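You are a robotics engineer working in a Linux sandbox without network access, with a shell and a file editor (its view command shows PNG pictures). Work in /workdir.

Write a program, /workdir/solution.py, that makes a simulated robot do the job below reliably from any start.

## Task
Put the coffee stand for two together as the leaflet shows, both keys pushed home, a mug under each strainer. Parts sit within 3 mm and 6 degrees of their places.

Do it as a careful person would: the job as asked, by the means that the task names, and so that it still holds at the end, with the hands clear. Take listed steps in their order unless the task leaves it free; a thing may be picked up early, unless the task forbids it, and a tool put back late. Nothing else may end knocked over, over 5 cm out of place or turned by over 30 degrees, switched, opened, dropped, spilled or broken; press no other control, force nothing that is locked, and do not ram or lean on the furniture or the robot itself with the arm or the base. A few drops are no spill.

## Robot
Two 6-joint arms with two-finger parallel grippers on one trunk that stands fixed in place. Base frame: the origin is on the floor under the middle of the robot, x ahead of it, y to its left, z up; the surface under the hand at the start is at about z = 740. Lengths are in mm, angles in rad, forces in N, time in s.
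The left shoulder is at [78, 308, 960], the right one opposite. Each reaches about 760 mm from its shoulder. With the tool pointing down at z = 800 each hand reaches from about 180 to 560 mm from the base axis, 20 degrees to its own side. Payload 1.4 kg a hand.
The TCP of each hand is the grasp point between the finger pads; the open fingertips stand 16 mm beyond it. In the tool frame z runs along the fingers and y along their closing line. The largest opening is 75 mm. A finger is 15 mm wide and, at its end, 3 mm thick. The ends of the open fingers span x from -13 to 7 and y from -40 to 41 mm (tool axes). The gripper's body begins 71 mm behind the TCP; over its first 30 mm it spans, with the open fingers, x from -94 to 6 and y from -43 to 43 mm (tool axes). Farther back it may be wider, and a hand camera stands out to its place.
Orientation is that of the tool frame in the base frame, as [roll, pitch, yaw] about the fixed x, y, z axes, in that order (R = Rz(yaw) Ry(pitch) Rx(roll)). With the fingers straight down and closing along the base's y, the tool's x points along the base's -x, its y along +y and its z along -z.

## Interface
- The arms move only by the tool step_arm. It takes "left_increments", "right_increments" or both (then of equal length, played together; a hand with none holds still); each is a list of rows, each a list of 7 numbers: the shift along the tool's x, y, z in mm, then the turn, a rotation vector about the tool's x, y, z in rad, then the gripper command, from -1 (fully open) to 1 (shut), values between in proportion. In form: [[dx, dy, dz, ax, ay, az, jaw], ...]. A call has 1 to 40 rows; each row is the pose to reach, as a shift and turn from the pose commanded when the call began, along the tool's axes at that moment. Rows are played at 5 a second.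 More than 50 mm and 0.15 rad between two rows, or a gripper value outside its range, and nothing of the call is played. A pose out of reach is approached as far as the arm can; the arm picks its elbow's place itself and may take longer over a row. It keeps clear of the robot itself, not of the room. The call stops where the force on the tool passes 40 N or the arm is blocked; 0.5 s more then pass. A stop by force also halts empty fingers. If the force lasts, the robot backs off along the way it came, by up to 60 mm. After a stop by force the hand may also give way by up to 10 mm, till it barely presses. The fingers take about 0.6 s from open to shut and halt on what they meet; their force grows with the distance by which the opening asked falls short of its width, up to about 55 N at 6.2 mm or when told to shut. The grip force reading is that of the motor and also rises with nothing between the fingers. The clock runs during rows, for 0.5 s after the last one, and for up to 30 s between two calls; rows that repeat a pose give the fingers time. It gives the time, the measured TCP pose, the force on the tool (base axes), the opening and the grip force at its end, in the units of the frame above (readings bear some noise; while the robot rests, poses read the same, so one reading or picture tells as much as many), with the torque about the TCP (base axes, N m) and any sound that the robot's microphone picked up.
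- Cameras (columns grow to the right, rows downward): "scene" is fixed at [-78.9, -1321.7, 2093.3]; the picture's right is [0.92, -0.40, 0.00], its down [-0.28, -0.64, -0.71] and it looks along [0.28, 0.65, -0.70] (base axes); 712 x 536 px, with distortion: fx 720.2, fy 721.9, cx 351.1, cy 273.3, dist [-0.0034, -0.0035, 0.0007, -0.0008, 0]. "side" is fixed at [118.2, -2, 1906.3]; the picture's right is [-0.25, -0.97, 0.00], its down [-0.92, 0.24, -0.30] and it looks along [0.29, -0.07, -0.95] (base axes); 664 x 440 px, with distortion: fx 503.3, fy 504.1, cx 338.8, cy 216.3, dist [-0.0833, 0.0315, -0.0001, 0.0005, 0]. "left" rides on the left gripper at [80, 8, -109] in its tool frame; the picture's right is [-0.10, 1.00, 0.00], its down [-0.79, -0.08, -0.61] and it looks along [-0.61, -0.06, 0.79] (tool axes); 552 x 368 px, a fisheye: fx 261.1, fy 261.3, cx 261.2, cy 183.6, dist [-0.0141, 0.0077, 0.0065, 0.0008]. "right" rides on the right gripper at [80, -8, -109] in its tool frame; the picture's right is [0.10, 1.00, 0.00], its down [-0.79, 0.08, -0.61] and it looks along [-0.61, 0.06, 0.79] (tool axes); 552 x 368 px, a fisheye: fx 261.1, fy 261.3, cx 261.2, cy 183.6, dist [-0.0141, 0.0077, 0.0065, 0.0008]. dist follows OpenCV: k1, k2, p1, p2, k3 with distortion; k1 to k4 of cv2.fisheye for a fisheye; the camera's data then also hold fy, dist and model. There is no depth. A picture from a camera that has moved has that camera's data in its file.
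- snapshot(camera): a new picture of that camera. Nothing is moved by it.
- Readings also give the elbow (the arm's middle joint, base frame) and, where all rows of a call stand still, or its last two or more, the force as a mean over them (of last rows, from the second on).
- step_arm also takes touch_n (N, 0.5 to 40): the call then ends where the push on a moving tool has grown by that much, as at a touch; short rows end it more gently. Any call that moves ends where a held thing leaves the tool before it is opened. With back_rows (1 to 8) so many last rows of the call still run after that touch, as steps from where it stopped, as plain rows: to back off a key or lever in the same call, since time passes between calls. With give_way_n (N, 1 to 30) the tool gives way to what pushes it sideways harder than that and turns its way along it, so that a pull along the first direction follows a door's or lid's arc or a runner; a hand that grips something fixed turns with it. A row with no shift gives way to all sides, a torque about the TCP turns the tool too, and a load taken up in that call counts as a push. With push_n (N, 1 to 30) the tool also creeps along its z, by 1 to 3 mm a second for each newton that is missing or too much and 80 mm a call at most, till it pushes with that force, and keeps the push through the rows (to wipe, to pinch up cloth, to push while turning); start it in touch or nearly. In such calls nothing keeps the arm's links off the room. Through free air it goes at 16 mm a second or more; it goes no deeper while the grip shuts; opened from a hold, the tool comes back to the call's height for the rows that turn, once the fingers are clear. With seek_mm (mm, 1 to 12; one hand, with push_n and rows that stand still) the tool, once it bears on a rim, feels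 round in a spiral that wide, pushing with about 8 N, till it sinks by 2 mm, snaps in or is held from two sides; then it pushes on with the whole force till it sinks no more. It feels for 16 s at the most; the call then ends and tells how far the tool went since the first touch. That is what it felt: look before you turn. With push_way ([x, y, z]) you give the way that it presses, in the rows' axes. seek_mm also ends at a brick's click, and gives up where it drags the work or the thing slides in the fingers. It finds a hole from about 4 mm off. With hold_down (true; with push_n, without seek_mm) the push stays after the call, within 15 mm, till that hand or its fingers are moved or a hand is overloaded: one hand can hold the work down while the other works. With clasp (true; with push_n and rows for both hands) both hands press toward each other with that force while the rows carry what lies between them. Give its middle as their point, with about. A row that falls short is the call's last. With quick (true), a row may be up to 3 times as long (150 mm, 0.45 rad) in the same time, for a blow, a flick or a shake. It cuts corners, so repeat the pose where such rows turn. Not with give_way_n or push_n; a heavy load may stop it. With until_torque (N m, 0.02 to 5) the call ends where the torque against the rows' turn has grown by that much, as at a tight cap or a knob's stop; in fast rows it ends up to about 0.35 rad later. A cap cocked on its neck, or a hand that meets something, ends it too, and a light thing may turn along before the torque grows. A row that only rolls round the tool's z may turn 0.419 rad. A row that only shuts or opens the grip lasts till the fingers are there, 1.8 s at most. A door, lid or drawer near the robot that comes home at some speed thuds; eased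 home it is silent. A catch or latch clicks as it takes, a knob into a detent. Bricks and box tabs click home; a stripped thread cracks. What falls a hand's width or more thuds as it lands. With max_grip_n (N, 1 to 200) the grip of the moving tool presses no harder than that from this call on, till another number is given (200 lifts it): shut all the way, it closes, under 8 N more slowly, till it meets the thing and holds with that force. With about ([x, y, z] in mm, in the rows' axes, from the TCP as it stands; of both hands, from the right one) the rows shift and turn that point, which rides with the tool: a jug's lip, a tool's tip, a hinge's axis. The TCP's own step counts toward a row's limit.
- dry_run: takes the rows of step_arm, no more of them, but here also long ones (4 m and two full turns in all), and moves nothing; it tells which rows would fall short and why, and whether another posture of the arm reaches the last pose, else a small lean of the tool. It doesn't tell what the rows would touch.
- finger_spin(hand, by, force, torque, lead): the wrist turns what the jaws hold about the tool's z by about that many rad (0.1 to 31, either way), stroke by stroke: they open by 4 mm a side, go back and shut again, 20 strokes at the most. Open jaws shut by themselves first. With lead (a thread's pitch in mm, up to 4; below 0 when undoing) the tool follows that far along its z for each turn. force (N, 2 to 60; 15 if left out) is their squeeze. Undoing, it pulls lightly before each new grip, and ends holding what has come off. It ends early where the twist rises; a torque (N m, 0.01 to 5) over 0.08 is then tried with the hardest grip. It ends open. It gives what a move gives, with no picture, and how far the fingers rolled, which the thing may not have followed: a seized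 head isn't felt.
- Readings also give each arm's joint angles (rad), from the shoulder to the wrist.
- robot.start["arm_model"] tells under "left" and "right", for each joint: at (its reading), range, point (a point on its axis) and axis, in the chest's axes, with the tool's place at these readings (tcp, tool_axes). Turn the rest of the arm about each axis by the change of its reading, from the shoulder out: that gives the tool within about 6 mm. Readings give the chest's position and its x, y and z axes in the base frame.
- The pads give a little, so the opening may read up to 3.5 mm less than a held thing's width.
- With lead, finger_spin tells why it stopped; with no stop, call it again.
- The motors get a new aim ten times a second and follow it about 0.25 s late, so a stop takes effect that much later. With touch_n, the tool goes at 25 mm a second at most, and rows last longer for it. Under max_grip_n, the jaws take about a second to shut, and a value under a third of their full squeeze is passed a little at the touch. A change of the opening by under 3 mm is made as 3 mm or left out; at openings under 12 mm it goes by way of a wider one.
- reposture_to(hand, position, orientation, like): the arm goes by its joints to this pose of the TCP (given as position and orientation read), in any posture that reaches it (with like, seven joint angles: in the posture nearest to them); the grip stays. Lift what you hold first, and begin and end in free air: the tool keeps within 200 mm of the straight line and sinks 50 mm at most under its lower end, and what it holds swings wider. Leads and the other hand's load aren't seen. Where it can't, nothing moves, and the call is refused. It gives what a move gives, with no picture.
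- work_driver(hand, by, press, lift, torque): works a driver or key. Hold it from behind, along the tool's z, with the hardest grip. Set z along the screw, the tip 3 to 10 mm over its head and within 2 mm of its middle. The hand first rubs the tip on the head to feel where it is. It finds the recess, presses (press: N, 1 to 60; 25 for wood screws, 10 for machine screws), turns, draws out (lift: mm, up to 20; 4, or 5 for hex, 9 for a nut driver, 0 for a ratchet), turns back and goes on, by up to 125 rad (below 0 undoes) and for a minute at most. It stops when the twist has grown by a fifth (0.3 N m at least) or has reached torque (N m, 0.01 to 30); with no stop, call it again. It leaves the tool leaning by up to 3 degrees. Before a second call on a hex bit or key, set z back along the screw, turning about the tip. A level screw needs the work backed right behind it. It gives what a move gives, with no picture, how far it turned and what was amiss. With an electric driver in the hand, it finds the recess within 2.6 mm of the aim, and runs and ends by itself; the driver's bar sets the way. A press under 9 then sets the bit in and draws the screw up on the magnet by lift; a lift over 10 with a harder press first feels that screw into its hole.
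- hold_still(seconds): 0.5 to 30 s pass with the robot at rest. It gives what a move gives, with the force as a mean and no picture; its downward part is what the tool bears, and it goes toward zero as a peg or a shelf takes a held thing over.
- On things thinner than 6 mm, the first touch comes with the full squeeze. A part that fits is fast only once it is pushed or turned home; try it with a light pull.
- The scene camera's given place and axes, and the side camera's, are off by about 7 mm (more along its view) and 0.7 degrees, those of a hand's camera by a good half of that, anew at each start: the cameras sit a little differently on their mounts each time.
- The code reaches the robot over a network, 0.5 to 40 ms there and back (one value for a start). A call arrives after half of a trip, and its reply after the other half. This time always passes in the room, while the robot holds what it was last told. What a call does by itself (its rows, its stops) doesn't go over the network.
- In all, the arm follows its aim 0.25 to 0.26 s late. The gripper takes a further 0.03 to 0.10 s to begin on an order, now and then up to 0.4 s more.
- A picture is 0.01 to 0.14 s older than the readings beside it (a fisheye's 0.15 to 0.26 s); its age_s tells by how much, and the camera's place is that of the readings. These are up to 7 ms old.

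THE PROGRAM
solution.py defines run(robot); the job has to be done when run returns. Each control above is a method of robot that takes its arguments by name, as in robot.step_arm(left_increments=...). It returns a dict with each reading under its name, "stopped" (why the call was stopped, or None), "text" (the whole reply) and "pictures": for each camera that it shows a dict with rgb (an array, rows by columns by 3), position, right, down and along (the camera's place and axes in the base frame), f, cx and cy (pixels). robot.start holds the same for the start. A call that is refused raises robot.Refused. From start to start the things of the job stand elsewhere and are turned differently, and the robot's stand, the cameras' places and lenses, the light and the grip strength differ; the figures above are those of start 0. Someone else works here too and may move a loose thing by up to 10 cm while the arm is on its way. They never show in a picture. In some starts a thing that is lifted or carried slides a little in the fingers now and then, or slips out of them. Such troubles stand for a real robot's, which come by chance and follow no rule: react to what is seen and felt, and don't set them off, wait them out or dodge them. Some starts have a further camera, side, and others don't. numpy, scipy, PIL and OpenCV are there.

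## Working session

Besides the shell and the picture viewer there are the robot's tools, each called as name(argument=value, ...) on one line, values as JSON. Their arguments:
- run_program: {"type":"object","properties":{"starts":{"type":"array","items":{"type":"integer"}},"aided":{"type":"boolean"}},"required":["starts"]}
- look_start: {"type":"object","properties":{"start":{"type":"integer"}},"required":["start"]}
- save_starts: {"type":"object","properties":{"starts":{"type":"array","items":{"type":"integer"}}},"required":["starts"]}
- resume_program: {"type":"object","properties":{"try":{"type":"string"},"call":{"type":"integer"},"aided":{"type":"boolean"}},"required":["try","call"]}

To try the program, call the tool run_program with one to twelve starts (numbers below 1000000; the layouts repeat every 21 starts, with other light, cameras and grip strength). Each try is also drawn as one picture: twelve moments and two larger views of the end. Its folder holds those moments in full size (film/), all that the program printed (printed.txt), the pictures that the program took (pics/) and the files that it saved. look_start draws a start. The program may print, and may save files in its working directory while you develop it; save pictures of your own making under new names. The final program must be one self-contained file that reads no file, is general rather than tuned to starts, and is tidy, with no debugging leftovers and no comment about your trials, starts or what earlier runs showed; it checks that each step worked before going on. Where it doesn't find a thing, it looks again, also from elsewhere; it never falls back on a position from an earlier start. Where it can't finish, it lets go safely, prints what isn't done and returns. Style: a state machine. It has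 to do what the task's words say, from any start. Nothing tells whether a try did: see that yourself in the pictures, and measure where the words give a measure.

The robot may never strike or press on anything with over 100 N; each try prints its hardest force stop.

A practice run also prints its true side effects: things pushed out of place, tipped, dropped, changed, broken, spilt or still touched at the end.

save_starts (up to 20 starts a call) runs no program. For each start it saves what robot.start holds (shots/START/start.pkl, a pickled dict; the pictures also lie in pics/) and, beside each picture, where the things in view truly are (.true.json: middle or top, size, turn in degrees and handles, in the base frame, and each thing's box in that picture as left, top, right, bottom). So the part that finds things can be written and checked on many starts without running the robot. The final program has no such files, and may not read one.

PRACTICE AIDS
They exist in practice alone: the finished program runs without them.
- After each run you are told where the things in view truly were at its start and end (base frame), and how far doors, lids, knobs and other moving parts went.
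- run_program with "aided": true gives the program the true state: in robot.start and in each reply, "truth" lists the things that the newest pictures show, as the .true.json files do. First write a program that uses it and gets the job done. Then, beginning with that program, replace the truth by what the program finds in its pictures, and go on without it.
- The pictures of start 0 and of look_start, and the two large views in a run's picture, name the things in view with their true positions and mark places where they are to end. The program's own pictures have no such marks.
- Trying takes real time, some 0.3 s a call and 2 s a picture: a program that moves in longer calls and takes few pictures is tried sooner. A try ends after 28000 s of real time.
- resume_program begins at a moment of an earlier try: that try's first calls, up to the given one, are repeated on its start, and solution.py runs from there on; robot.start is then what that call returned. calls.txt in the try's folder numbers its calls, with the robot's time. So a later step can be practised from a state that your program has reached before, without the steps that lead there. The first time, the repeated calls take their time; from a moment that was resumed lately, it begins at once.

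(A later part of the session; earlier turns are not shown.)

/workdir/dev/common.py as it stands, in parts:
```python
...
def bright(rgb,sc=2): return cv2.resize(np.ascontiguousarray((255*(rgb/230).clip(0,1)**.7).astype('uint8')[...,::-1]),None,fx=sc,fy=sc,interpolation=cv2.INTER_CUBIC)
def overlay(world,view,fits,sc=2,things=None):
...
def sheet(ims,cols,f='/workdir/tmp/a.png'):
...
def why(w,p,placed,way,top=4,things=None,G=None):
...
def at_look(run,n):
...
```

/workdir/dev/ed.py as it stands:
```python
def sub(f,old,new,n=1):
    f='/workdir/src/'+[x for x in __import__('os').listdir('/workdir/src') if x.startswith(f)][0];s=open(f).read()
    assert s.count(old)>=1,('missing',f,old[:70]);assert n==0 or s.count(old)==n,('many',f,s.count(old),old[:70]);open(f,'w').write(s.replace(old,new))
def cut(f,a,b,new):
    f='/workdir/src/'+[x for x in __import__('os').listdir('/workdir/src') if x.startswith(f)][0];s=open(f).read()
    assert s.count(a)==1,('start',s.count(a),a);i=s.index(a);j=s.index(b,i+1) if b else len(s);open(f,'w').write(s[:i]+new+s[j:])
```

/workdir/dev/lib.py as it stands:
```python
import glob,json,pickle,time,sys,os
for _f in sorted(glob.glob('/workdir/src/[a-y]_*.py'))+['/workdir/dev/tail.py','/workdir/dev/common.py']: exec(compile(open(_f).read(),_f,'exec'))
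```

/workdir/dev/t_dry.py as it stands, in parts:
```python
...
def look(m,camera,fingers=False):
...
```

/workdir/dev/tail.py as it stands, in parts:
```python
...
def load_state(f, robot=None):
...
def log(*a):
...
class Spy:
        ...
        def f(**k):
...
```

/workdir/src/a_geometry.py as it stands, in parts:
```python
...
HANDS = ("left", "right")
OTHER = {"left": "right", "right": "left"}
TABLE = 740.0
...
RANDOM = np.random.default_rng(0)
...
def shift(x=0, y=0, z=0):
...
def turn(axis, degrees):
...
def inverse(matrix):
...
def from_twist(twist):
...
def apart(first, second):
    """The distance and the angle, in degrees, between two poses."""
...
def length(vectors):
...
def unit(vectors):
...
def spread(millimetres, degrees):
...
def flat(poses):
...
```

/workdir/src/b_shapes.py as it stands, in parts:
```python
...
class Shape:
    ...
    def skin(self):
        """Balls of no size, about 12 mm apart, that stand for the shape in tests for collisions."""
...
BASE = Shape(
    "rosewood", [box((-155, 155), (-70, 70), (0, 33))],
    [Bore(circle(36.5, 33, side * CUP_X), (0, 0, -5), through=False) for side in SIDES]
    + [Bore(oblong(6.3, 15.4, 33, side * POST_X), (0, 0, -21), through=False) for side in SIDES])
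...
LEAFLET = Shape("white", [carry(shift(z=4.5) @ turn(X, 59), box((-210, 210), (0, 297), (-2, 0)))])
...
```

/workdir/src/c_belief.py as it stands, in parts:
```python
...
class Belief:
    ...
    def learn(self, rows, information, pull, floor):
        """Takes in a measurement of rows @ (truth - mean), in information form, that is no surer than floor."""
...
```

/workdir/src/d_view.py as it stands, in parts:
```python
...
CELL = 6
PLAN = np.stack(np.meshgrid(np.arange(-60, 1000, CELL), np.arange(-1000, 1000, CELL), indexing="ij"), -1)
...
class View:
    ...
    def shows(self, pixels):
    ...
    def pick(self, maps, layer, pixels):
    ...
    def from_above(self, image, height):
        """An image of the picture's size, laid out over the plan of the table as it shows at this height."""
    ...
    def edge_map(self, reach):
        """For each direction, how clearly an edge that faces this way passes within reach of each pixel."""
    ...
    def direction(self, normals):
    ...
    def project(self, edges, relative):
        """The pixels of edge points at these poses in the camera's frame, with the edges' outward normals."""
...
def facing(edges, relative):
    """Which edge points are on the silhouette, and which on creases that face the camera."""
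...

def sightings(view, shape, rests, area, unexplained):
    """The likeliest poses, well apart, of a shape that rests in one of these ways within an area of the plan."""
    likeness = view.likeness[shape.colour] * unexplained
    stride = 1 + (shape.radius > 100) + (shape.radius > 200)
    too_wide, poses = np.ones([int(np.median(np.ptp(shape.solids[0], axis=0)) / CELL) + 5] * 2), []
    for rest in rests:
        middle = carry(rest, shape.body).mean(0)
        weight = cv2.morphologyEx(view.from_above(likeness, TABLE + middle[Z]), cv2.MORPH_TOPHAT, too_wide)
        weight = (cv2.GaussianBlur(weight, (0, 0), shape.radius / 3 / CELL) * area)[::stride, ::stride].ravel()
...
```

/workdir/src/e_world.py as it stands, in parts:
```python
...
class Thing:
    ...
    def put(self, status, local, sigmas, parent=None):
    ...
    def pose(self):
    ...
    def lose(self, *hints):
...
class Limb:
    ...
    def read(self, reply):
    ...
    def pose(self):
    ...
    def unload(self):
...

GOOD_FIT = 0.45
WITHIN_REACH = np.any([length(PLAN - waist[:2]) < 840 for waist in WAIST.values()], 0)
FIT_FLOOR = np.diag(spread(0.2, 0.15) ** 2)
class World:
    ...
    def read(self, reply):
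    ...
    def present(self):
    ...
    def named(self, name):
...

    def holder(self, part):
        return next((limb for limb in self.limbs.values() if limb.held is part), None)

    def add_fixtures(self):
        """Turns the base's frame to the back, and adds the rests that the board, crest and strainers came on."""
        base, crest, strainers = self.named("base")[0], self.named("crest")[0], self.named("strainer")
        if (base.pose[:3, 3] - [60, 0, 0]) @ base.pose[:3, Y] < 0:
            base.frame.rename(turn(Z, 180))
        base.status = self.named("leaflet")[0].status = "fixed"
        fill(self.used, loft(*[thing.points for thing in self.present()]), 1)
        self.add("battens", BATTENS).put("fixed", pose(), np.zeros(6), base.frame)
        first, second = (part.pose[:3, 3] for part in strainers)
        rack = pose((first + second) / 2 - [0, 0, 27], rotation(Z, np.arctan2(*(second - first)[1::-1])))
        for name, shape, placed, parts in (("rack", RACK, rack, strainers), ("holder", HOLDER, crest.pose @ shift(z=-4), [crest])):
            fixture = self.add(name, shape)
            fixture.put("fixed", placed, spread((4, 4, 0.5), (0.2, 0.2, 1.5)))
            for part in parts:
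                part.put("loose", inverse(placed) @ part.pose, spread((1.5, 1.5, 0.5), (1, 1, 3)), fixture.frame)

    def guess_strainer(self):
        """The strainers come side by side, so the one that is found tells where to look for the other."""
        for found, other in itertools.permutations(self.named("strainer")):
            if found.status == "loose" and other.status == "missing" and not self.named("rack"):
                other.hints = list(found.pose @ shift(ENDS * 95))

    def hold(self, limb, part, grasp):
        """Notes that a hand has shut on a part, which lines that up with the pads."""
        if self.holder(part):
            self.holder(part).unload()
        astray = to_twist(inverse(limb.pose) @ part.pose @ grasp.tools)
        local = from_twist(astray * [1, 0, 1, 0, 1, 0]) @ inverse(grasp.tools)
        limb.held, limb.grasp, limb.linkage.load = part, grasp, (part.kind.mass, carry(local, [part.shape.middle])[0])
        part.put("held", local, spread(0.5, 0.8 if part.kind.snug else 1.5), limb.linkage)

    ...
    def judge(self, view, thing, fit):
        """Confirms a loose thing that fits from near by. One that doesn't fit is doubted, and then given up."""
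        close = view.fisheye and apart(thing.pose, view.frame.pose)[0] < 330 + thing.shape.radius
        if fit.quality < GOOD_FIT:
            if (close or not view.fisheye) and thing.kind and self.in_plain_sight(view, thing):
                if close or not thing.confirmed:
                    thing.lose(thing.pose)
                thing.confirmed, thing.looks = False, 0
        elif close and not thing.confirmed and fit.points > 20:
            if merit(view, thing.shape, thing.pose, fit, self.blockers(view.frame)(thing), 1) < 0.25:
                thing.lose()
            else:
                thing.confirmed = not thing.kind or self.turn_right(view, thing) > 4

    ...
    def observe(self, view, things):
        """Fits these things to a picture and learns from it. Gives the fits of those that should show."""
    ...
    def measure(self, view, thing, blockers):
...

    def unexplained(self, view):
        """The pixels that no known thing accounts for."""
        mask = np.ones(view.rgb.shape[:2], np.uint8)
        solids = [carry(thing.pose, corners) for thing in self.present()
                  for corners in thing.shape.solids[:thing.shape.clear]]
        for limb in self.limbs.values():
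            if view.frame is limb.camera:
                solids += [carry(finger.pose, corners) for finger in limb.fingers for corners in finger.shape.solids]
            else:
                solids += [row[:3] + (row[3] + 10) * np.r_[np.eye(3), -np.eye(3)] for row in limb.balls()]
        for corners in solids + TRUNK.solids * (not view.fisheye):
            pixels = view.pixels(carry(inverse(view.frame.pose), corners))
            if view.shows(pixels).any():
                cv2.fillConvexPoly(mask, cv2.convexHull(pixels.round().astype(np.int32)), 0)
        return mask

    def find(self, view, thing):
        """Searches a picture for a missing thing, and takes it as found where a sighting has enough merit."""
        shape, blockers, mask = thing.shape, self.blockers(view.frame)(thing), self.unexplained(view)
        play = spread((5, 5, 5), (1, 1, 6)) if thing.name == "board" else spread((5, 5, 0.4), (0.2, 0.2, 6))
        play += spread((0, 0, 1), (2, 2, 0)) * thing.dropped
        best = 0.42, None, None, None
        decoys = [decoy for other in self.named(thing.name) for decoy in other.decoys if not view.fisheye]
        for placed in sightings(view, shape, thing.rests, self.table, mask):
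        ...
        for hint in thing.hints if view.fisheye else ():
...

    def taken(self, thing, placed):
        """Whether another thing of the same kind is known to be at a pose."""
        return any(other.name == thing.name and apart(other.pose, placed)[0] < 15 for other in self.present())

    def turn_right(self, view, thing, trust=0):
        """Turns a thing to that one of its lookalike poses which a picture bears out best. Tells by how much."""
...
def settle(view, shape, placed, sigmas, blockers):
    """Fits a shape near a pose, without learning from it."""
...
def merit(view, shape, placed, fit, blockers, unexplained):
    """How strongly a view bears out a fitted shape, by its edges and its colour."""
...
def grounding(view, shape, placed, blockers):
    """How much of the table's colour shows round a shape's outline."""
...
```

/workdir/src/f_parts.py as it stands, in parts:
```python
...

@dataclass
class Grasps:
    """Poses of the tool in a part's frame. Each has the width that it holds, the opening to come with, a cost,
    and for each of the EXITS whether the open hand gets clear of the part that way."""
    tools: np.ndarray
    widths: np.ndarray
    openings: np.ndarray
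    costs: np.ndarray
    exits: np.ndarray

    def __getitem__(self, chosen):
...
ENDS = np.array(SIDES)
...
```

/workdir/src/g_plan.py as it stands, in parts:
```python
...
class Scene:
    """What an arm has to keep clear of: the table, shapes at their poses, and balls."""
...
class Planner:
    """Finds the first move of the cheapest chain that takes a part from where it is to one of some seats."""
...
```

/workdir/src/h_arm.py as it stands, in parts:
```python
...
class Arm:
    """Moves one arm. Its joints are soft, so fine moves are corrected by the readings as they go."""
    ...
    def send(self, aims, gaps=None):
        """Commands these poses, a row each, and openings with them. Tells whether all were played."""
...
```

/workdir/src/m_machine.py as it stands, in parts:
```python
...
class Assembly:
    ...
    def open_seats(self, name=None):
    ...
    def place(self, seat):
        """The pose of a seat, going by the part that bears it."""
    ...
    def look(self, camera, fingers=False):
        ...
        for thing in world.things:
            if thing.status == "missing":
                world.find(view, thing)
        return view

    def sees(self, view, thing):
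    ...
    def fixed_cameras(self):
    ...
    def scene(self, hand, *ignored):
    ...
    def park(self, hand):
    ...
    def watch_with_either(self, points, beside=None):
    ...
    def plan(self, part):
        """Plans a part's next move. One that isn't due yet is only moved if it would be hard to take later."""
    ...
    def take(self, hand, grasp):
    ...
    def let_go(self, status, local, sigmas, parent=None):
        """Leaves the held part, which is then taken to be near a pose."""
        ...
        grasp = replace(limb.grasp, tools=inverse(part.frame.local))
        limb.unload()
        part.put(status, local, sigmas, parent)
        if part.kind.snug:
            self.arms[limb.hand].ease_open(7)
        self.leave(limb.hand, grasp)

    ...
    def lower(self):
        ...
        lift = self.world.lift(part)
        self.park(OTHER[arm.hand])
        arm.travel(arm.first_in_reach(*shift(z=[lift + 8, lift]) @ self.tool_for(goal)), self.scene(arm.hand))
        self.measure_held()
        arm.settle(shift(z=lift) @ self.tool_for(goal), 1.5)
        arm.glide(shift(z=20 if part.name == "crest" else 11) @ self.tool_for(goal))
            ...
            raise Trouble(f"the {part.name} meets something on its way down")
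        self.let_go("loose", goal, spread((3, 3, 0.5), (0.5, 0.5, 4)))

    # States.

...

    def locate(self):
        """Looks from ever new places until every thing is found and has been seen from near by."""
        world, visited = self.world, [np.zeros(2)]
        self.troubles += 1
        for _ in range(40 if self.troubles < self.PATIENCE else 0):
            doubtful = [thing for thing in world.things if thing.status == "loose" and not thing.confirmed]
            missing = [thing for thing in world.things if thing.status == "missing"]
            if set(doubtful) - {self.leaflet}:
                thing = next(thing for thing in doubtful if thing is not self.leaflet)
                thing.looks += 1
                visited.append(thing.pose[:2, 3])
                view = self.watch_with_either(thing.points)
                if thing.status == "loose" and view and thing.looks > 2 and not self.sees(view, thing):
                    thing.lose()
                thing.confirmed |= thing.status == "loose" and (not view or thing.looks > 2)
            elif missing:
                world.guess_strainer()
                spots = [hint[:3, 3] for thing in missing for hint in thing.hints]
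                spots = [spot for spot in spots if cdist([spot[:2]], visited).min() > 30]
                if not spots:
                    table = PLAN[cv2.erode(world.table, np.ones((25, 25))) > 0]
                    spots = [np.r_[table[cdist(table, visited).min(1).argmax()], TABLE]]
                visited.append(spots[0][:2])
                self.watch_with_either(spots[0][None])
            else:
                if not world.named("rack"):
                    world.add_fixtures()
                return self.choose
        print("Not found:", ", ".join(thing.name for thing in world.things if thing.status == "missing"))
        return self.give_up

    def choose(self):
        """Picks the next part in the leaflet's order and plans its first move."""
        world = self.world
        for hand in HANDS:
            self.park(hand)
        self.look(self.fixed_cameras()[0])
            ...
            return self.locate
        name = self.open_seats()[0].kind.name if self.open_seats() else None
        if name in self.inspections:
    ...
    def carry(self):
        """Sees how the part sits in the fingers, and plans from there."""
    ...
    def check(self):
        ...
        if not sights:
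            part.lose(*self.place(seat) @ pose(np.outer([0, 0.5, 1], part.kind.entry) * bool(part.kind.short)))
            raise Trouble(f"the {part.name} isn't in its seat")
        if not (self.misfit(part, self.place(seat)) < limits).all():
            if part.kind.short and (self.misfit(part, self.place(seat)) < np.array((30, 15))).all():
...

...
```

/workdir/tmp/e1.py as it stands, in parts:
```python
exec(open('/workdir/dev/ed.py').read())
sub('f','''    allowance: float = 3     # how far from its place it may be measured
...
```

View /workdir/tmp/a.png

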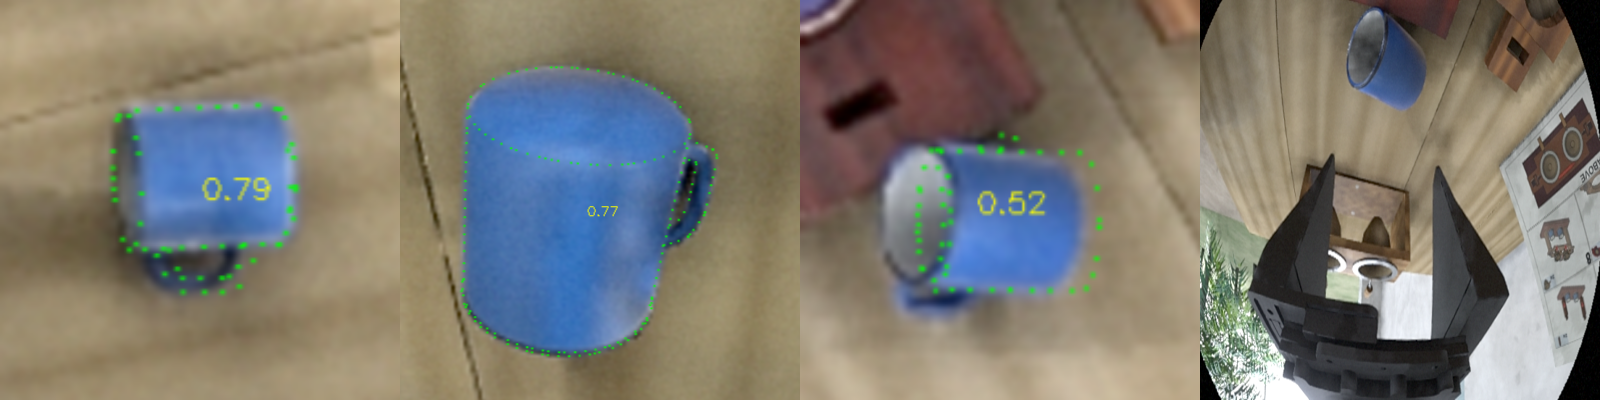

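```bash
cd /workdir; cat > tmp/e2.py <<'E'
exec(open('/workdir/dev/ed.py').read())
cut('d','def sightings(',None,'''def showing(view, shape, poses, likeness, reach):
    """How well a shape shows at each of some poses, by its colour and its outline; the paler ones get no score."""
    relative = inverse(view.frame.pose) @ poses
    colour = view.pick(likeness[None], 0, view.pixels(carry(relative, shape.body))).mean(1)
    best, scores = np.argsort(-colour)[:min(3000, (colour > 0.15).sum())], np.zeros(len(poses))
    if len(best):
        edges = shape.edges[np.logical_or(*facing(shape.edges, relative[best[::len(best) // 30 + 1]])).any(0)]
        edges = edges[::len(edges) // 220 + 1]
        pixels, normals, steps = view.project(edges, relative[best])
        weights = facing(edges, relative[best])[0] * (steps + 1e-3)
        found = view.pick(view.edge_map(reach), view.direction(normals), pixels)
        scores[best] = colour[best] + 1.5 * (found * weights).sum(1) / (weights.sum(1) + 1e-9)
    return scores


def distinct(shape, poses, scores, count, degrees):
    """The best of some poses that lie apart or differ by so many degrees."""
    left, chosen = poses[np.argsort(-scores)[:(scores > 0).sum()]], []
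    while len(left) and len(chosen) < count:
        chosen.append(left[0])
        distance, angle = apart(left[0] @ pose(shape.middle), left @ pose(shape.middle))
        left = left[(distance > 8 + shape.radius / 6) | (angle > degrees)]
    return np.reshape(chosen, (-1, 4, 4))


def resting(shape, rests, view, likeness, area):
    """Poses of a shape that rests in one of these ways, within an area of the plan, where its colour shows."""
    stride = 1 + (shape.radius > 100) + (shape.radius > 200)
    too_wide, poses = np.ones([int(np.median(np.ptp(shape.solids[0], axis=0)) / CELL) + 5] * 2), []
    for rest in rests:
        middle = carry(rest, shape.body).mean(0)
        weight = cv2.morphologyEx(view.from_above(likeness, TABLE + middle[Z]), cv2.MORPH_TOPHAT, too_wide)
        weight = (cv2.GaussianBlur(weight, (0, 0), shape.radius / 3 / CELL) * area)[::stride, ::stride].ravel()
        count = min(1500 // len(rests), (weight > 0.06).sum())
        spots = PLAN[::stride, ::stride].reshape(-1, 2)[np.argsort(-weight)[:count]]
        turned = turn(Z, np.arange(0, 360, 6 if stride > 1 else 15)) @ shift(*-middle[:2]) @ rest
        poses.append(flat(shift(*spots.T, TABLE)[:, None] @ turned))
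    return np.concatenate(poses)


def leaning(shape, seeds, view, likeness):
    """Poses near some seeds, at any tilt and clear of the table, that show best; they climb side by side."""
    middle, corners = pose(shape.middle), shape.skin[:, :3]
    for width, reach in ((1, 9), (0.6, 7), (0.35, 5), (0.2, 3)):
        centred, draws = seeds[:, None] @ middle, RANDOM.normal(size=(len(seeds), 3000 // len(seeds), 7)) * width
        draws[:, 0] = 0
        steps = 6 * draws[..., :3] + 10 * draws[..., 6:] * unit((centred - view.frame.pose)[..., :3, 3])
        turns = np.concatenate([0 * steps, draws[..., 3:6] * min(0.45, 20 / shape.radius)], -1)
        poses = flat(pose(steps) @ centred @ from_twist(turns) @ inverse(middle))
        heights = carry(poses, corners)[..., Z].min(1) - TABLE
        poses = shift(z=-heights.clip(None, 0)) @ poses
        scores = (showing(view, shape, poses, likeness, reach) - 0.004 * heights.clip(0)).reshape(len(seeds), -1)
        seeds = poses.reshape(len(seeds), -1, 4, 4)[np.arange(len(seeds)), scores.argmax(1)]
    return distinct(shape, seeds, scores.max(1), 8, 40)
''')
cut('e','    def find(self','    def taken(','''    def spot(self, view, thing):
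        """The best sighting in a picture of a thing that is taken for missing, or None if it has too little merit."""
        shape, blockers, mask = thing.shape, self.blockers(view.frame)(thing), self.unexplained(view, thing)
        likeness, sightings = view.likeness[shape.colour] * mask, []
        poses = resting(shape, thing.rests, view, likeness, self.table)
        scores = showing(view, shape, poses, likeness, 5)
        play = spread((5, 5, 5), (1, 1, 6)) if thing.name == "board" else spread((5, 5, 0.4), (0.2, 0.2, 6))
        guesses = [(placed, play, 1) for placed in distinct(shape, poses, scores, 8, 100)]
        if thing.dropped and view.fisheye and guesses:
            seeds = distinct(shape, poses, scores, 24, 40)
            guesses += [(placed, spread(4, 6), 0.9) for placed in leaning(shape, seeds, view, likeness)]
        decoys = [decoy for other in self.named(thing.name) for decoy in other.decoys if not view.fisheye]
        for placed, play, share in guesses:
            placed, fit = settle(view, shape, placed, play, blockers)
            averted = shape is LEAFLET and placed[:2, Y] @ placed[:2, 3] < 0
            if fit.quality > GOOD_FIT and not averted and all(apart(decoy, placed)[0] > 25 for decoy in decoys):
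                share *= max(0.8 * thing.dropped, grounding(view, shape, placed, blockers))
                sigmas = play * [12, 12, 1, 1, 1, 1] + thing.dropped * spread((0, 0, 3), (3, 3, 0))
                sightings.append(Sighting(share * merit(view, shape, placed, fit, blockers, mask), placed, sigmas, fit))
        for hint in thing.hints if view.fisheye else ():
            placed, fit = settle(view, shape, hint, spread((7, 7, 3), (4, 4, 8)), blockers)
            if fit.quality > GOOD_FIT and fit.points > 30 and not self.taken(thing, placed):
                worth = 0.8 * merit(view, shape, placed, fit, blockers, 1)
                sightings.append(Sighting(worth, placed, spread((9, 9, 3), 4), fit))
        best = max(sightings, key=lambda sighting: sighting.merit, default=None)
        return best if best and best.merit > 0.42 else None

    def adopt(self, view, thing, sighting):
        """Takes a thing to lie as it was sighted, until further looks confirm that or not."""
        thing.put("loose", sighting.pose, sighting.sigmas)
        self.belief.learn(self.relative(view, thing)[1], sighting.fit.information, np.zeros(6), FIT_FLOOR)
        thing.confirmed, thing.looks = False, 0

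''')
sub('e','return any(other.name == thing.name and apart(other.pose, placed)[0] < 15 for other in self.present())','return any(other.name == thing.name and other is not thing and apart(other.pose, placed)[0] < 15\n                   for other in self.present())')
sub('e','''    def unexplained(self, view):
        """The pixels that no known thing accounts for."""''','''    def unexplained(self, view, sought):
        """The pixels that no known thing accounts for. What was dropped may also lie on the base."""''')
sub('e','''        solids = [carry(thing.pose, corners) for thing in self.present()
                  for corners in thing.shape.solids[:thing.shape.clear]]''','''        known = [thing for thing in self.present() if thing is not sought and not (sought.dropped and thing.shape is BASE)]
        solids = [carry(thing.pose, corners) for thing in known for corners in thing.shape.solids[:thing.shape.clear]]''')
sub('e','''GOOD_FIT = 0.45
''','''@dataclass
class Sighting:
    merit: float
    pose: np.ndarray
    sigmas: np.ndarray
    fit: Fit


GOOD_FIT = 0.45
''')
sub('e','''            if merit(view, thing.shape, thing.pose, fit, self.blockers(view.frame)(thing), 1) < 0.25:
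                thing.lose()
            else:
''','''            worth = merit(view, thing.shape, thing.pose, fit, self.blockers(view.frame)(thing), 1)
            rival = self.spot(view, thing) if thing.dropped else None
            if rival and rival.merit > worth + 0.04:
                self.adopt(view, thing, rival)
            elif worth < (0.25 if fit.quality < 0.66 else 0.06) and thing.shape is not LEAFLET:
                thing.lose()
            else:
''')
sub('m','''            if thing.status == "missing":
                world.find(view, thing)
''','''            if thing.status == "missing" and (sighting := world.spot(view, thing)):
                world.adopt(view, thing, sighting)
''')
E
python3 tmp/e2.py; cat > dev/t_drop.py <<'E'
# t_drop.py part run:n[,n].. : find a dropped part anew in these looks
exec(open('/workdir/dev/lib.py').read())
ims=[];name=sys.argv[1]
_S=Sighting
def Sighting(m,pl,sg,f):
    if os.environ.get('V'): print('   ',carry(pl,[p.shape.middle])[0].round(),'up',pl[2,:3].round(2),'z',pl[:3,2].round(1),f'q{f.quality:.2f} n{f.points} merit {m:.2f}',sg[2])
    return _S(m,pl,sg,f)
for a in sys.argv[2:]:
    r,ns=a.split(':')
    for n in ns.split(','):
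        m,v,cam=at_look(r,int(n));w=m.world
        for t in w.things: t.__dict__.setdefault('dropped',False)
        c=[t for t in w.named(name) if t.status in('missing','loose')];p=m.part if m.part in c else min(c,key=lambda t:(t.status!='missing',t.confirmed))
        p.status='missing';p.hints=[];p.dropped=not os.environ.get('UP')
        for t in w.things: t.decoys=[]
        v.fits=w.observe(v,[t for t in w.present() if t.shape.clear]);t0=time.time()
        bl=w.blockers(v.frame)(p)
        s=w.spot(v,p);print(r,n,cam,s and round(s.merit,2),f'{time.time()-t0:.1f}s')
        if s:
            w.adopt(v,p,s)
            if v.fisheye: print('  turn',w.turn_right(v,p))
            print('  =>',carry(p.pose,[p.shape.middle])[0].round(),'up',p.pose[2,:3].round(2),'z',p.pose[:3,2].round(1))
            v.fits[p]=w.measure(v,p,bl);u=v.pixels(carry(inverse(v.frame.pose)@p.pose,[p.shape.middle]))[0]*3;im=overlay(w,v,v.fits,3,[p]);h=200 if v.fisheye else 90
            ims.append(cv2.resize(cv2.getRectSubPix(im,(2*h,2*h),tuple(map(float,u))),(300,300)))
        else: ims.append(cv2.resize(bright(v.rgb),(300,300)))
sheet(ims,min(5,len(ims)))
E
export OMP_NUM_THREADS=1; python3 --version; python3 dev/t_drop.py mug 18_2:481; V=1 python3 dev/t_drop.py mug 18_10:309,309,309 18_5:24,122 | cut -c1-120
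```

```text
Python 3.13.15Traceback (most recent call last):
  File "/workdir/dev/t_drop.py", line 18, in <module>
    s=w.spot(v,p);print(r,n,cam,s and round(s.merit,2),f'{time.time()-t0:.1f}s')
  File "/workdir/src/e_world.py", line 305, in spot
    guesses += [(placed, spread(4, 6), 0.9) for placed in leaning(shape, seeds, view, likeness)]
                                                          ~~~~~~~^^^^^^^^^^^^^^^^^^^^^^^^^^^^^^
  File "/workdir/src/d_view.py", line 293, in leaning
    poses = flat(pose(steps) @ centred @ from_twist(turns) @ inverse(middle))
                                         ~~~~~~~~~~^^^^^^^
  File "/workdir/src/a_geometry.py", line 65, in from_twist
    return pose(twist[..., :3], Rotation.from_rotvec(twist[..., 3:]).as_matrix())
                                ~~~~~~~~~~~~~~~~~~~~^^^^^^^^^^^^^^^^
  File "scipy/spatial/transform/_rotation.pyx", line 1280, in scipy.spatial.transform._rotation.Rotation.from_rotvec
ValueError: Expected `rot_vec` to have shape (3,) or (N, 3), got (24, 125, 3)
Traceback (most recent call last):
  File "/workdir/dev/t_drop.py", line 18, in <module>
    s=w.spot(v,p);print(r,n,cam,s and round(s.merit,2),f'{time.time()-t0:.1f}s')
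  File "/workdir/src/e_world.py", line 305, in spot
    guesses += [(placed, spread(4, 6), 0.9) for placed in leaning(shape, seeds, view, likeness)]
                                                          ~~~~~~~^^^^^^^^^^^^^^^^^^^^^^^^^^^^^^
  File "/workdir/src/d_view.py", line 293, in leaning
    poses = flat(pose(steps) @ centred @ from_twist(turns) @ inverse(middle))
                                         ~~~~~~~~~~^^^^^^^
  File "/workdir/src/a_geometry.py", line 65, in from_twist
    return pose(twist[..., :3], Rotation.from_rotvec(twist[..., 3:]).as_matrix())
                                ~~~~~~~~~~~~~~~~~~~~^^^^^^^^^^^^^^^^
  File "scipy/spatial/transform/_rotation.pyx", line 1280, in scipy.spatial.transform._rotation.Rotation.from_rotvec
ValueError: Expected `rot_vec` to have shape (3,) or (N, 3), got (24, 125, 3)
```

View /workdir/tmp/a.png

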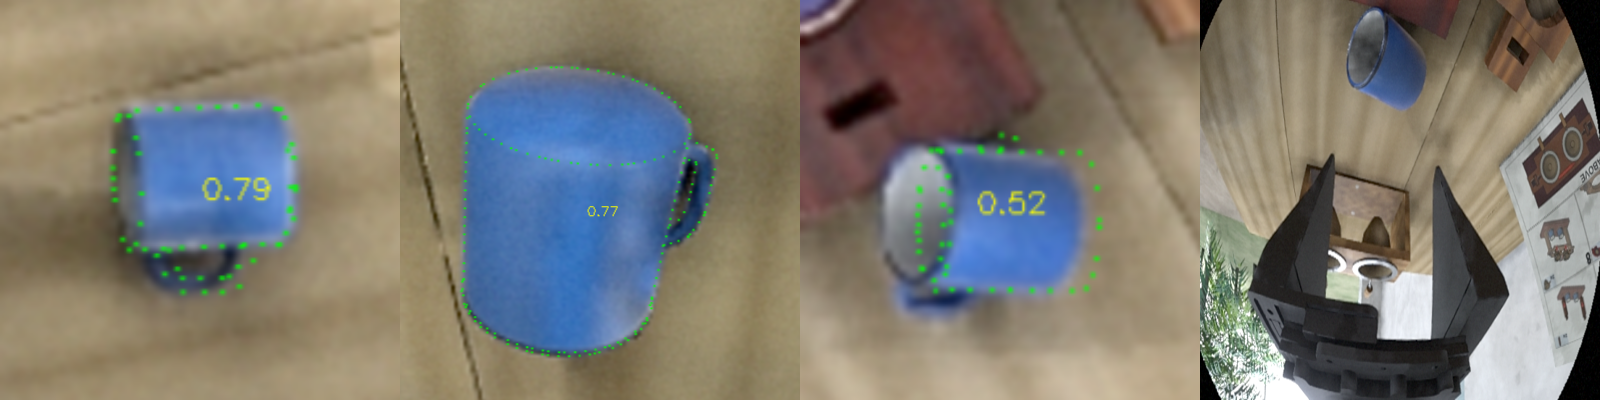

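```bash
cd /workdir; cat > tmp/e3.py <<'E'
exec(open('/workdir/dev/ed.py').read())
cut('d','def leaning(',None,'''def leaning(shape, seeds, view, likeness):
    """Poses near some seeds, at any tilt and clear of the table, that show best; they climb side by side."""
    middle, each = pose(shape.middle), 3000 // len(seeds)
    for width, reach in ((1, 9), (0.6, 7), (0.35, 5), (0.2, 3)):
        centred, draws = np.repeat(seeds @ middle, each, 0), RANDOM.normal(size=(len(seeds) * each, 7)) * width
        draws[::each] = 0
        steps = 6 * draws[:, :3] + 10 * draws[:, 6:] * unit((centred - view.frame.pose)[:, :3, 3])
        turns = Rotation.from_rotvec(draws[:, 3:6] * min(0.45, 20 / shape.radius)).as_matrix()
        poses = pose(steps) @ centred @ pose(axes=turns) @ inverse(middle)
        heights = carry(poses, shape.corners)[..., Z].min(1) - TABLE
        poses = shift(z=-heights.clip(None, 0)) @ poses
        scores = (showing(view, shape, poses, likeness, reach) - 0.004 * heights.clip(0)).reshape(-1, each)
        seeds = poses[np.arange(len(seeds)) * each + scores.argmax(1)]
    return distinct(shape, seeds, scores.max(1), 8, 40)
''')
E
python3 tmp/e3.py;export OMP_NUM_THREADS=1; python3 dev/t_drop.py mug 18_2:481; V=1 python3 dev/t_drop.py mug 18_10:309,309,309 18_5:24,122 | cut -c1-120
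```

```text
18_2 481 right 0.75 3.0s
  turn 21.277328823251736
  => [ 319. -228.  762.] up [-0.53  0.85 -0.  ] z [ 0.2  1.  -0. ]
    [ 506. -246.  773.] up [-0.32  0.85  0.41] z [-0.8  0.4  0.4] q0.72 n203 merit 0.65 7.0
    [ 510. -231.  769.] up [-0.8  -0.43  0.42] z [-0.8  0.4  0.4] q0.73 n204 merit 0.66 7.0
    [ 506. -246.  775.] up [-0.28 -0.85 -0.45] z [ 0.8 -0.4 -0.4] q0.77 n176 merit 0.69 7.0
    [ 513. -244.  784.] up [0.83 0.38 0.41] z [-0.8  0.4  0.4] q0.57 n243 merit 0.51 7.0
    [ 506. -248.  766.] up [-0.53  0.76  0.39] z [-0.8  0.4  0.4] q0.67 n186 merit 0.60 7.0
18_10 309 right 0.69 3.3s
  turn 3.1044827784438667
  => [ 505. -241.  770.] up [-0.72  0.54  0.44] z [-0.8  0.4  0.4]
    [ 506. -247.  773.] up [-0.32  0.85  0.41] z [-0.8  0.4  0.4] q0.73 n205 merit 0.66 7.0
    [ 515. -229.  773.] up [-0.33 -0.85  0.41] z [-0.8  0.4  0.4] q0.71 n204 merit 0.64 7.0
    [ 518. -232.  781.] up [ 0.51 -0.76  0.41] z [-0.8  0.4  0.4] q0.61 n241 merit 0.55 7.0
    [ 506. -246.  775.] up [-0.25 -0.86 -0.45] z [ 0.8 -0.4 -0.4] q0.77 n185 merit 0.70 7.0
    [ 506. -250.  769.] up [-0.27  0.88  0.39] z [-0.8  0.4  0.4] q0.69 n202 merit 0.62 7.0
18_10 309 right 0.7 3.2s
  turn 3.750237115389723
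  => [ 505. -241.  770.] up [-0.75  0.5   0.44] z [-0.8  0.4  0.4]
    [ 506. -246.  773.] up [-0.33  0.85  0.41] z [-0.8  0.4  0.4] q0.72 n200 merit 0.65 7.0
    [ 516. -229.  774.] up [-0.18 -0.89  0.41] z [-0.8  0.4  0.4] q0.69 n211 merit 0.62 7.0
    [ 506. -246.  774.] up [-0.28 -0.85 -0.45] z [ 0.8 -0.4 -0.4] q0.78 n176 merit 0.71 7.0
    [ 510. -232.  768.] up [-0.84 -0.35  0.42] z [-0.8  0.4  0.4] q0.76 n198 merit 0.68 7.0
18_10 309 right 0.71 3.0s
  turn 5.2183830174266745
  => [ 505. -241.  770.] up [-0.72  0.54  0.44] z [-0.8  0.4  0.4]
    [ 231. -238.  771.] up [ 0. -0.  1.] z [ 0. -0.  1.] q0.61 n180 merit 0.31 3.4
    [ 251. -239.  771.] up [-0.  0.  1.] z [ 0. -0.  1.] q0.69 n156 merit 0.37 3.4
    [ 235. -227.  771.] up [ 0. -0. -1.] z [-0. -0. -1.] q0.63 n153 merit 0.42 3.4
    [ 242. -246.  771.] up [ 0.  0. -1.] z [-0. -0. -1.] q0.67 n149 merit 0.31 3.4
    [ 243. -225.  771.] up [-0. -0.  1.] z [-0.  0.  1.] q0.60 n182 merit 0.10 3.4
    [ 256. -230.  780.] up [ 0.1  -0.61  0.79] z [-0.6  0.2  0.8] q0.47 n152 merit 0.40 7.0
    [ 240. -247.  777.] up [-0.22 -0.54 -0.81] z [ 0.5 -0.4 -0.8] q0.50 n105 merit 0.37 7.0
    [ 244. -229.  771.] up [-0.39  0.27 -0.88] z [ 0.5 -0.1 -0.9] q0.55 n107 merit 0.21 7.0
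    [ 232. -239.  770.] up [ 0.01 -0.02  1.  ] z [ 0. -0.  1.] q0.60 n179 merit 0.28 7.0
    [ 252. -230.  776.] up [-0.26  0.53 -0.8 ] z [ 0.5 -0.3 -0.8] q0.53 n97 merit 0.39 7.0
18_5 24 right None 2.6s
    [ 252. -237.  771.] up [0. 0. 1.] z [-0. -0.  1.] q0.68 n158 merit 0.44 3.4
    [ 232. -230.  771.] up [ 0. -0.  1.] z [ 0. -0.  1.] q0.62 n176 merit 0.25 3.4
    [ 242. -225.  771.] up [ 0. -0. -1.] z [-0.  0. -1.] q0.59 n159 merit 0.31 3.4
    [ 239. -246.  771.] up [-0.  0.  1.] z [-0.  0.  1.] q0.60 n178 merit 0.21 3.4
    [ 250. -242.  771.] up [ 0. -0. -1.] z [ 0.  0. -1.] q0.75 n129 merit 0.24 3.4
    [ 250. -232.  776.] up [-0.32  0.5  -0.81] z [ 0.5 -0.4 -0.8] q0.54 n100 merit 0.45 7.0
    [ 253. -238.  769.] up [-0.01  0.02  1.  ] z [ 0. -0.  1.] q0.68 n156 merit 0.40 7.0
    [ 233. -241.  768.] up [-0.01 -0.    1.  ] z [-0. -0.  1.] q0.58 n176 merit 0.24 7.0
    [ 241. -238.  774.] up [-0.59 -0.11 -0.8 ] z [ 0.5 -0.3 -0.8] q0.52 n98 merit 0.31 7.0
    [ 233. -231.  769.] up [ 0. -0.  1.] z [ 0. -0.  1.] q0.61 n173 merit 0.23 7.0
    [ 253. -228.  769.] up [-0.08 -0.43  0.9 ] z [-0.4  0.1  0.9] q0.47 n137 merit 0.12 7.0
18_5 122 right 0.45 2.5s
  turn 3.2333154965734323
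  => [ 250. -232.  776.] up [-0.32  0.5  -0.81] z [ 0.5 -0.4 -0.8]
```

View /workdir/tmp/a.png

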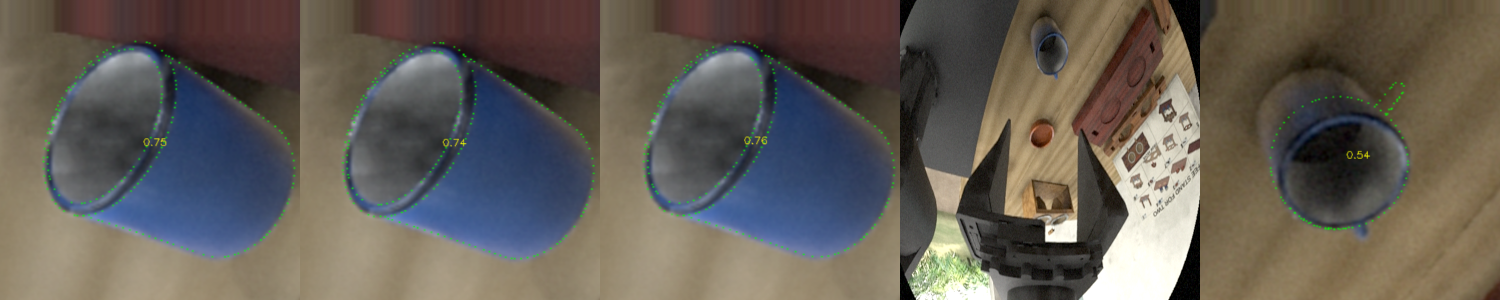

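```bash
cd /workdir; cat > tmp/e4.py <<'E'
exec(open('/workdir/dev/ed.py').read())
cut('m','    def locate(self):','        name = self.open_seats()[0].kind.name if','''    def locate(self):
        """Looks from ever new places until every thing is found and has been seen from near by."""
        world, visited, view = self.world, [np.zeros(2)], None
        self.troubles += 1
        for _ in range(40 if self.troubles < self.PATIENCE else 0):
            if world.doubtful():
                thing = world.doubtful()[0]
                beside = view.frame.pose[:3, 3] if self.sees(view, thing) else None
                thing.looks += 1
                visited.append(thing.pose[:2, 3])
                view = self.watch_with_either(thing.points, beside if thing.dropped or thing.looks > 1 else None)
                if thing.status == "loose" and view and thing.looks > 2 and not self.sees(view, thing):
                    thing.lose()
                thing.confirmed |= thing.status == "loose" and (not view or thing.looks > 2)
            elif world.missing():
                visited.append(world.likely_spot(visited))
                view = self.watch_with_either(np.r_[visited[-1], TABLE + 20][None])
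            else:
                if not world.named("rack"):
                    world.add_fixtures()
                return self.choose
        print("Not found:", ", ".join(thing.name for thing in world.missing()))
        return self.give_up

    def choose(self):
        """Picks the next part in the leaflet's order and plans its first move."""
        world = self.world
        for hand in HANDS:
            self.park(hand)
        for camera in self.fixed_cameras():
            self.look(camera)
            if not world.missing():
                break
        if world.missing() or world.doubtful():
            return self.locate
''')
sub('m','''            limb.unload()
            part.lose(*[self.place(seat) for seat in self.open_seats(part.name)])
''','''            limb.unload()
            part.lose(*part.hints, *[self.place(seat) for seat in self.open_seats(part.name)])
            part.dropped = True
''')
sub('m','''        self.park(OTHER[arm.hand])
        self.take(arm.hand, self.move.grasp)
''','''        self.park(OTHER[arm.hand])
        self.part.hints = [self.part.pose]
        self.take(arm.hand, self.move.grasp)
''')
sub('m','''            part.lose(*self.place(seat) @ pose(np.outer([0, 0.5, 1], part.kind.entry) * bool(part.kind.short)))
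''','''            part.lose(*self.place(seat) @ pose(np.outer([0, 0.5, 1], part.kind.entry) * bool(part.kind.short)))
            part.dropped = True
''')
sub('m','''        self.let_go("loose", goal, spread((3, 3, 0.5), (0.5, 0.5, 4)))
''','''        self.let_go("loose", goal, spread((3, 3, 0.5), (0.5, 0.5, 4)))
        part.dropped = False
''')
sub('e','''    def holder(self, part):''','''    def missing(self):
        return [thing for thing in self.things if thing.status == "missing" and thing.shape is not LEAFLET]

    def doubtful(self):
        return [thing for thing in self.things if thing.status == "loose" and not thing.confirmed
                and thing.shape is not LEAFLET]

    def holder(self, part):''')
sub('e','''        base.status = self.named("leaflet")[0].status = "fixed"
''','''        if leaflet.status == "missing":
            leaflet.put("fixed", base.pose @ shift(y=270), spread((50, 25, 0), (0, 0, 8)))
        base.status = leaflet.status = "fixed"
''')
sub('e','''        base, crest, strainers = self.named("base")[0], self.named("crest")[0], self.named("strainer")
''','''        (base,), (leaflet,), (crest,), strainers = map(self.named, ("base", "leaflet", "crest", "strainer"))
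''')
cut('e','    def guess_strainer(self):','    def hold(','''    def likely_spot(self, visited):
        """Where on the table to look next for the missing things. The strainers come side by side."""
        for found, other in itertools.permutations(self.named("strainer")):
            if found.status == "loose" and other.status == "missing" and not self.named("rack"):
                other.hints = list(found.pose @ shift(ENDS * 95))
        hints = [hint[:2, 3] for thing in self.missing() for hint in thing.hints]
        fresh = [spot for spot in hints if cdist([spot], visited).min() > 30]
        middle = np.mean(hints[:1] or [thing.pose[:2, 3] for thing in self.present()] or [(400, 0)], 0)
        table = PLAN[cv2.erode(self.table | (length(PLAN - (450, 0)) < 200), np.ones((20, 20))) > 0]
        promise = np.minimum(cdist(table, visited).min(1), 200) - 0.25 * length(table - middle)
        return fresh[0] if fresh else table[promise.argmax()]

''')
E
python3 tmp/e4.py; cat >> dev/tail.py <<'E'
def drops(*names):
    todo, _play = list(names), Arm.play
    def play(arm, aims):
        p = arm.limb.held
        if p and p.name in todo and len(aims) >= 7 and sys._getframe(2).f_code.co_name in ("bring", "hand_over"):
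            todo.remove(p.name); k = int(RANDOM.integers(3, max(4, len(aims) // 2 + 1))); log("DROP", p.name, "at row", k, "of", len(aims), (aims[k] @ p.frame.local)[:3, 3])
            gaps = np.zeros(len(aims) + 3); gaps[k:k + 3] = min(75, arm.limb.gap + 12)
            arm.send(np.concatenate([aims, aims[-1:], aims[-1:], aims[-1:]]), gaps); return arm.rest()
        return _play(arm, aims)
    Arm.play = play
E
export OMP_NUM_THREADS=1; grep -n "PLAN\|STATE" runs/018_start18/log.txt | sed -n '/mug/,$p' | cut -c1-170 | tail -42 | head -36; (python3 dev/t_dry.py 18 11 > tmp/d1.txt 2>&1 &) ; python3 dev/t_dry.py 17 6; cat tmp/d1.txt
```

```text
638:PLAN post 2.9s left w50 tcp[ 12.5   0.  108.3] z[-0.98  0.    0.17] > stop [254.9 163.9 749. ] cost 7.5
639:STATE #468 t=564 real=637 fetch post
659:STATE #485 t=588 real=652 carry post
664:PLAN post 0.9s left w50 tcp[ 14.   -0.  106.7] z[-0.98  0.01  0.18] > stop [267.6 183.6 749. ] cost 5.9
665:STATE #487 t=588 real=654 set_down post
695:PLAN post 0.2s left w50 tcp[ 12.4   0.  116.1] z[-0.91  0.   -0.42] > seat [496.3 128.2 753.2] cost 2.3
696:STATE #512 t=614 real=677 fetch post
714:STATE #527 t=627 real=689 carry post
719:PLAN post 0.0s left w50 tcp[ 12.2   0.1 115. ] z[-0.9   0.   -0.44] > seat [496.2 128.2 753.2] cost 1.1
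720:STATE #529 t=628 real=691 bring post
734:STATE #538 t=645 real=713 line_up post
744:STATE #543 t=648 real=719 insert post
774:STATE #568 t=666 real=744 release post
783:STATE #576 t=676 real=751 check post
788:STATE #578 t=677 real=753 choose post
796:PLAN post 1.6s left w50 tcp[ 12.5   0.  108.3] z[-0.98  0.    0.17] > stop [254.1  43.7 749. ] cost 7.6
797:STATE #583 t=690 real=764 fetch post
815:STATE #598 t=707 real=776 carry post
820:PLAN post 1.1s left w50 tcp[ 13.3  -0.  107.3] z[-0.99  0.    0.17] > stop [266.7  35.2 749. ] cost 6.1
821:STATE #600 t=708 real=779 set_down post
854:PLAN post 0.2s right w50 tcp[ 12.4   0.  116.1] z[-0.91  0.   -0.42] > seat [ 498.7 -121.9  752.9] cost 2.5
855:STATE #628 t=741 real=817 fetch post
876:STATE #646 t=764 real=834 carry post
881:PLAN post 0.0s right w50 tcp[ 13.3  -0.1 115.2] z[-0.91 -0.   -0.42] > seat [ 498.7 -121.9  752.9] cost 1.2
882:STATE #648 t=764 real=836 bring post
899:STATE #660 t=786 real=864 line_up post
913:STATE #669 t=793 real=874 insert post
949:STATE #700 t=816 real=906 release post
958:STATE #708 t=826 real=914 check post
963:STATE #710 t=827 real=918 choose post
971:PLAN board 0.1s None
973:STATE #715 t=841 real=928 recover board
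974:STATE #715 t=841 real=928 choose board
978:STATE #716 t=841 real=929 locate board
984:STATE #719 t=847 real=934 choose board
989:PLAN board 0.1s None
17 8s 39c 13l  dish:r70(3) [choose: no way to bring a dish to its place] recover [choose: no way to bring a dish to its place] give_up | ['Not done: dish, mug, mug, post, post, board, key, key, crest, strainer, strainer']
6 51s 665c 155l  dish:l70(2) dish:l70(3) mug:l56(2) mug:l4(6) post:l50(5) post:l50(8) set_down post:l50(4) board:l40(2) key:l24(7) drive key:l24(11) set_down key:l18(3) drive inspect crest:l8(3) strainer:l12(7) set_down strainer:r12(2) strainer:l12(20) set_down strainer:l12(8) set_down strainer:l12(2) inspect | 
```

```bash
cd /workdir; sleep 20; cat tmp/d1.txt; grep -n "PLAN board\|PLAN key" runs/018_start18/log.txt | cut -c1-170; cat > tmp/t1.py <<'E'
exec(open('/workdir/dev/lib.py').read())
import glob
f=sorted(glob.glob('/workdir/runs/018_start18/ck/04[56]*_choose.pkl'))[-1];print(f)
m,st=load_state(f);w=m.world
for t in w.things: t.__dict__.setdefault('dropped',False)
p=w.named('board')[0];print(p.pose[:3,3],m.base.pose[:3,3])
why(w,p,p.pose,(0,0,24))
for lee in (0,1):
    sc=Scene([t for t in w.present() if t is not p]);sc.leeway=lee;pl=Planner(w,p,sc);print(lee,np.isfinite(pl.taking).sum(1),pl.taking.min())
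    stops=w.stops(p);print(len(stops));goals=np.array([m.place(s) for s in m.open_seats('board')])
    mv=pl.plan(goals,stops,True);print(mv and (mv.cost,mv.ending))
    sc.shapes+=[(s.kind.shape,m.place(s)) for s in m.open_seats('post')]
    pl=Planner(w,p,sc);print(np.isfinite(pl.taking).sum(1),pl.taking.min());mv=pl.plan(goals,stops);print(mv and (mv.cost,mv.ending))
E
export OMP_NUM_THREADS=1; python3 tmp/t1.py
```

```text
18 71s 719c 164l  dish:r70(2) dish:r70(3) mug:r56(2) mug:r56(6) set_down mug:l56(2) board:l65(21) set_down post:l50(7) set_down post:l50(2) post:l50(8) set_down post:r50(2) board:l65(8) key:l18(3) drive key:l18(8) set_down key:r18(3) drive inspect crest:l8(4) strainer:r12(7) set_down strainer:r12(2) strainer:r12(6) set_down strainer:r12(2) inspect | 
635:PLAN board 8.6s None
636:PLAN key 0.8s None
637:PLAN key 0.1s None
971:PLAN board 0.1s None
989:PLAN board 0.1s None
1007:PLAN board 0.1s None
/workdir/runs/018_start18/ck/0465_choose.pkl
[655.05   7.67 751.64] [497.64   2.97 740.13]
    left 11 w65 tcp [-126.   -6.   13.] z [ 0.57  0.   -0.82] J [-18.  75.  39.  33.  10. -15.] room 0.17 clear 2.4 (0, 0) fing9 battens
    left 11 w65 tcp [-126.   -9.   17.] z [ 0.57  0.   -0.82] J [-18.  73.  41.  32.  10. -15.] room 0.21 clear 2.4 (0, 0) fing14 battens
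    left 11 w65 tcp [-126.   -6.   12.] z [ 0.64  0.   -0.77] J [-18.  69.  54.  19.  11. -14.] room 0.50 clear 1.8 (0, 0) cam base
    left 11 w65 tcp [-126.   -4.    9.] z [ 0.57  0.   -0.82] J [-18.  77.  37.  34.  10. -15.] room 0.14 clear 0.7 (0.4, 0) fing14 battens
    right 8 w65 tcp [126.  -9.  17.] z [ 0.57  0.   -0.82] J [ 19.  78.  33.  36. -10.  15.] room 0.09 clear 8.0 (0.4, 0) fing14 battens
    right 8 w65 tcp [126.  -6.  13.] z [ 0.57  0.   -0.82] J [ 19.  80.  30.  37. -10.  15.] room 0.06 clear 3.9 (0.4, 0) fing14 battens
    right 8 w65 tcp [126.  -6.  12.] z [ 0.64  0.   -0.77] J [ 19.  71.  49.  22. -12.  15.] room 0.38 clear 1.6 (0, 0) cam base
    right 8 w65 tcp [126.  -4.   9.] z [ 0.64  0.   -0.77] J [ 19.  73.  47.  22. -12.  15.] room 0.34 clear -1.5 (0, 0) cam base
0 [4 3] 3.4154754
131
None
[0 0] inf
None
1 [5 5] 3.4154754
135
None
[0 0] inf
None
```

```bash
cd /workdir; python3 - <<'E'
import cv2,glob,numpy as np
ims=[]
for i in (18,17,11,6):
    fs=glob.glob(f'/workdir/shots/{i}/pics/*side.png') or glob.glob(f'/workdir/shots/{i}/pics/*scene.png')
    im=cv2.resize(cv2.imread(fs[0]),(760,520),interpolation=cv2.INTER_CUBIC);cv2.putText(im,str(i),(5,25),0,1,(0,255,255),2);ims.append(im)
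cv2.imwrite('tmp/b.png',np.vstack([np.hstack(ims[:2]),np.hstack(ims[2:])]))
E
```

```text
(no output)
```

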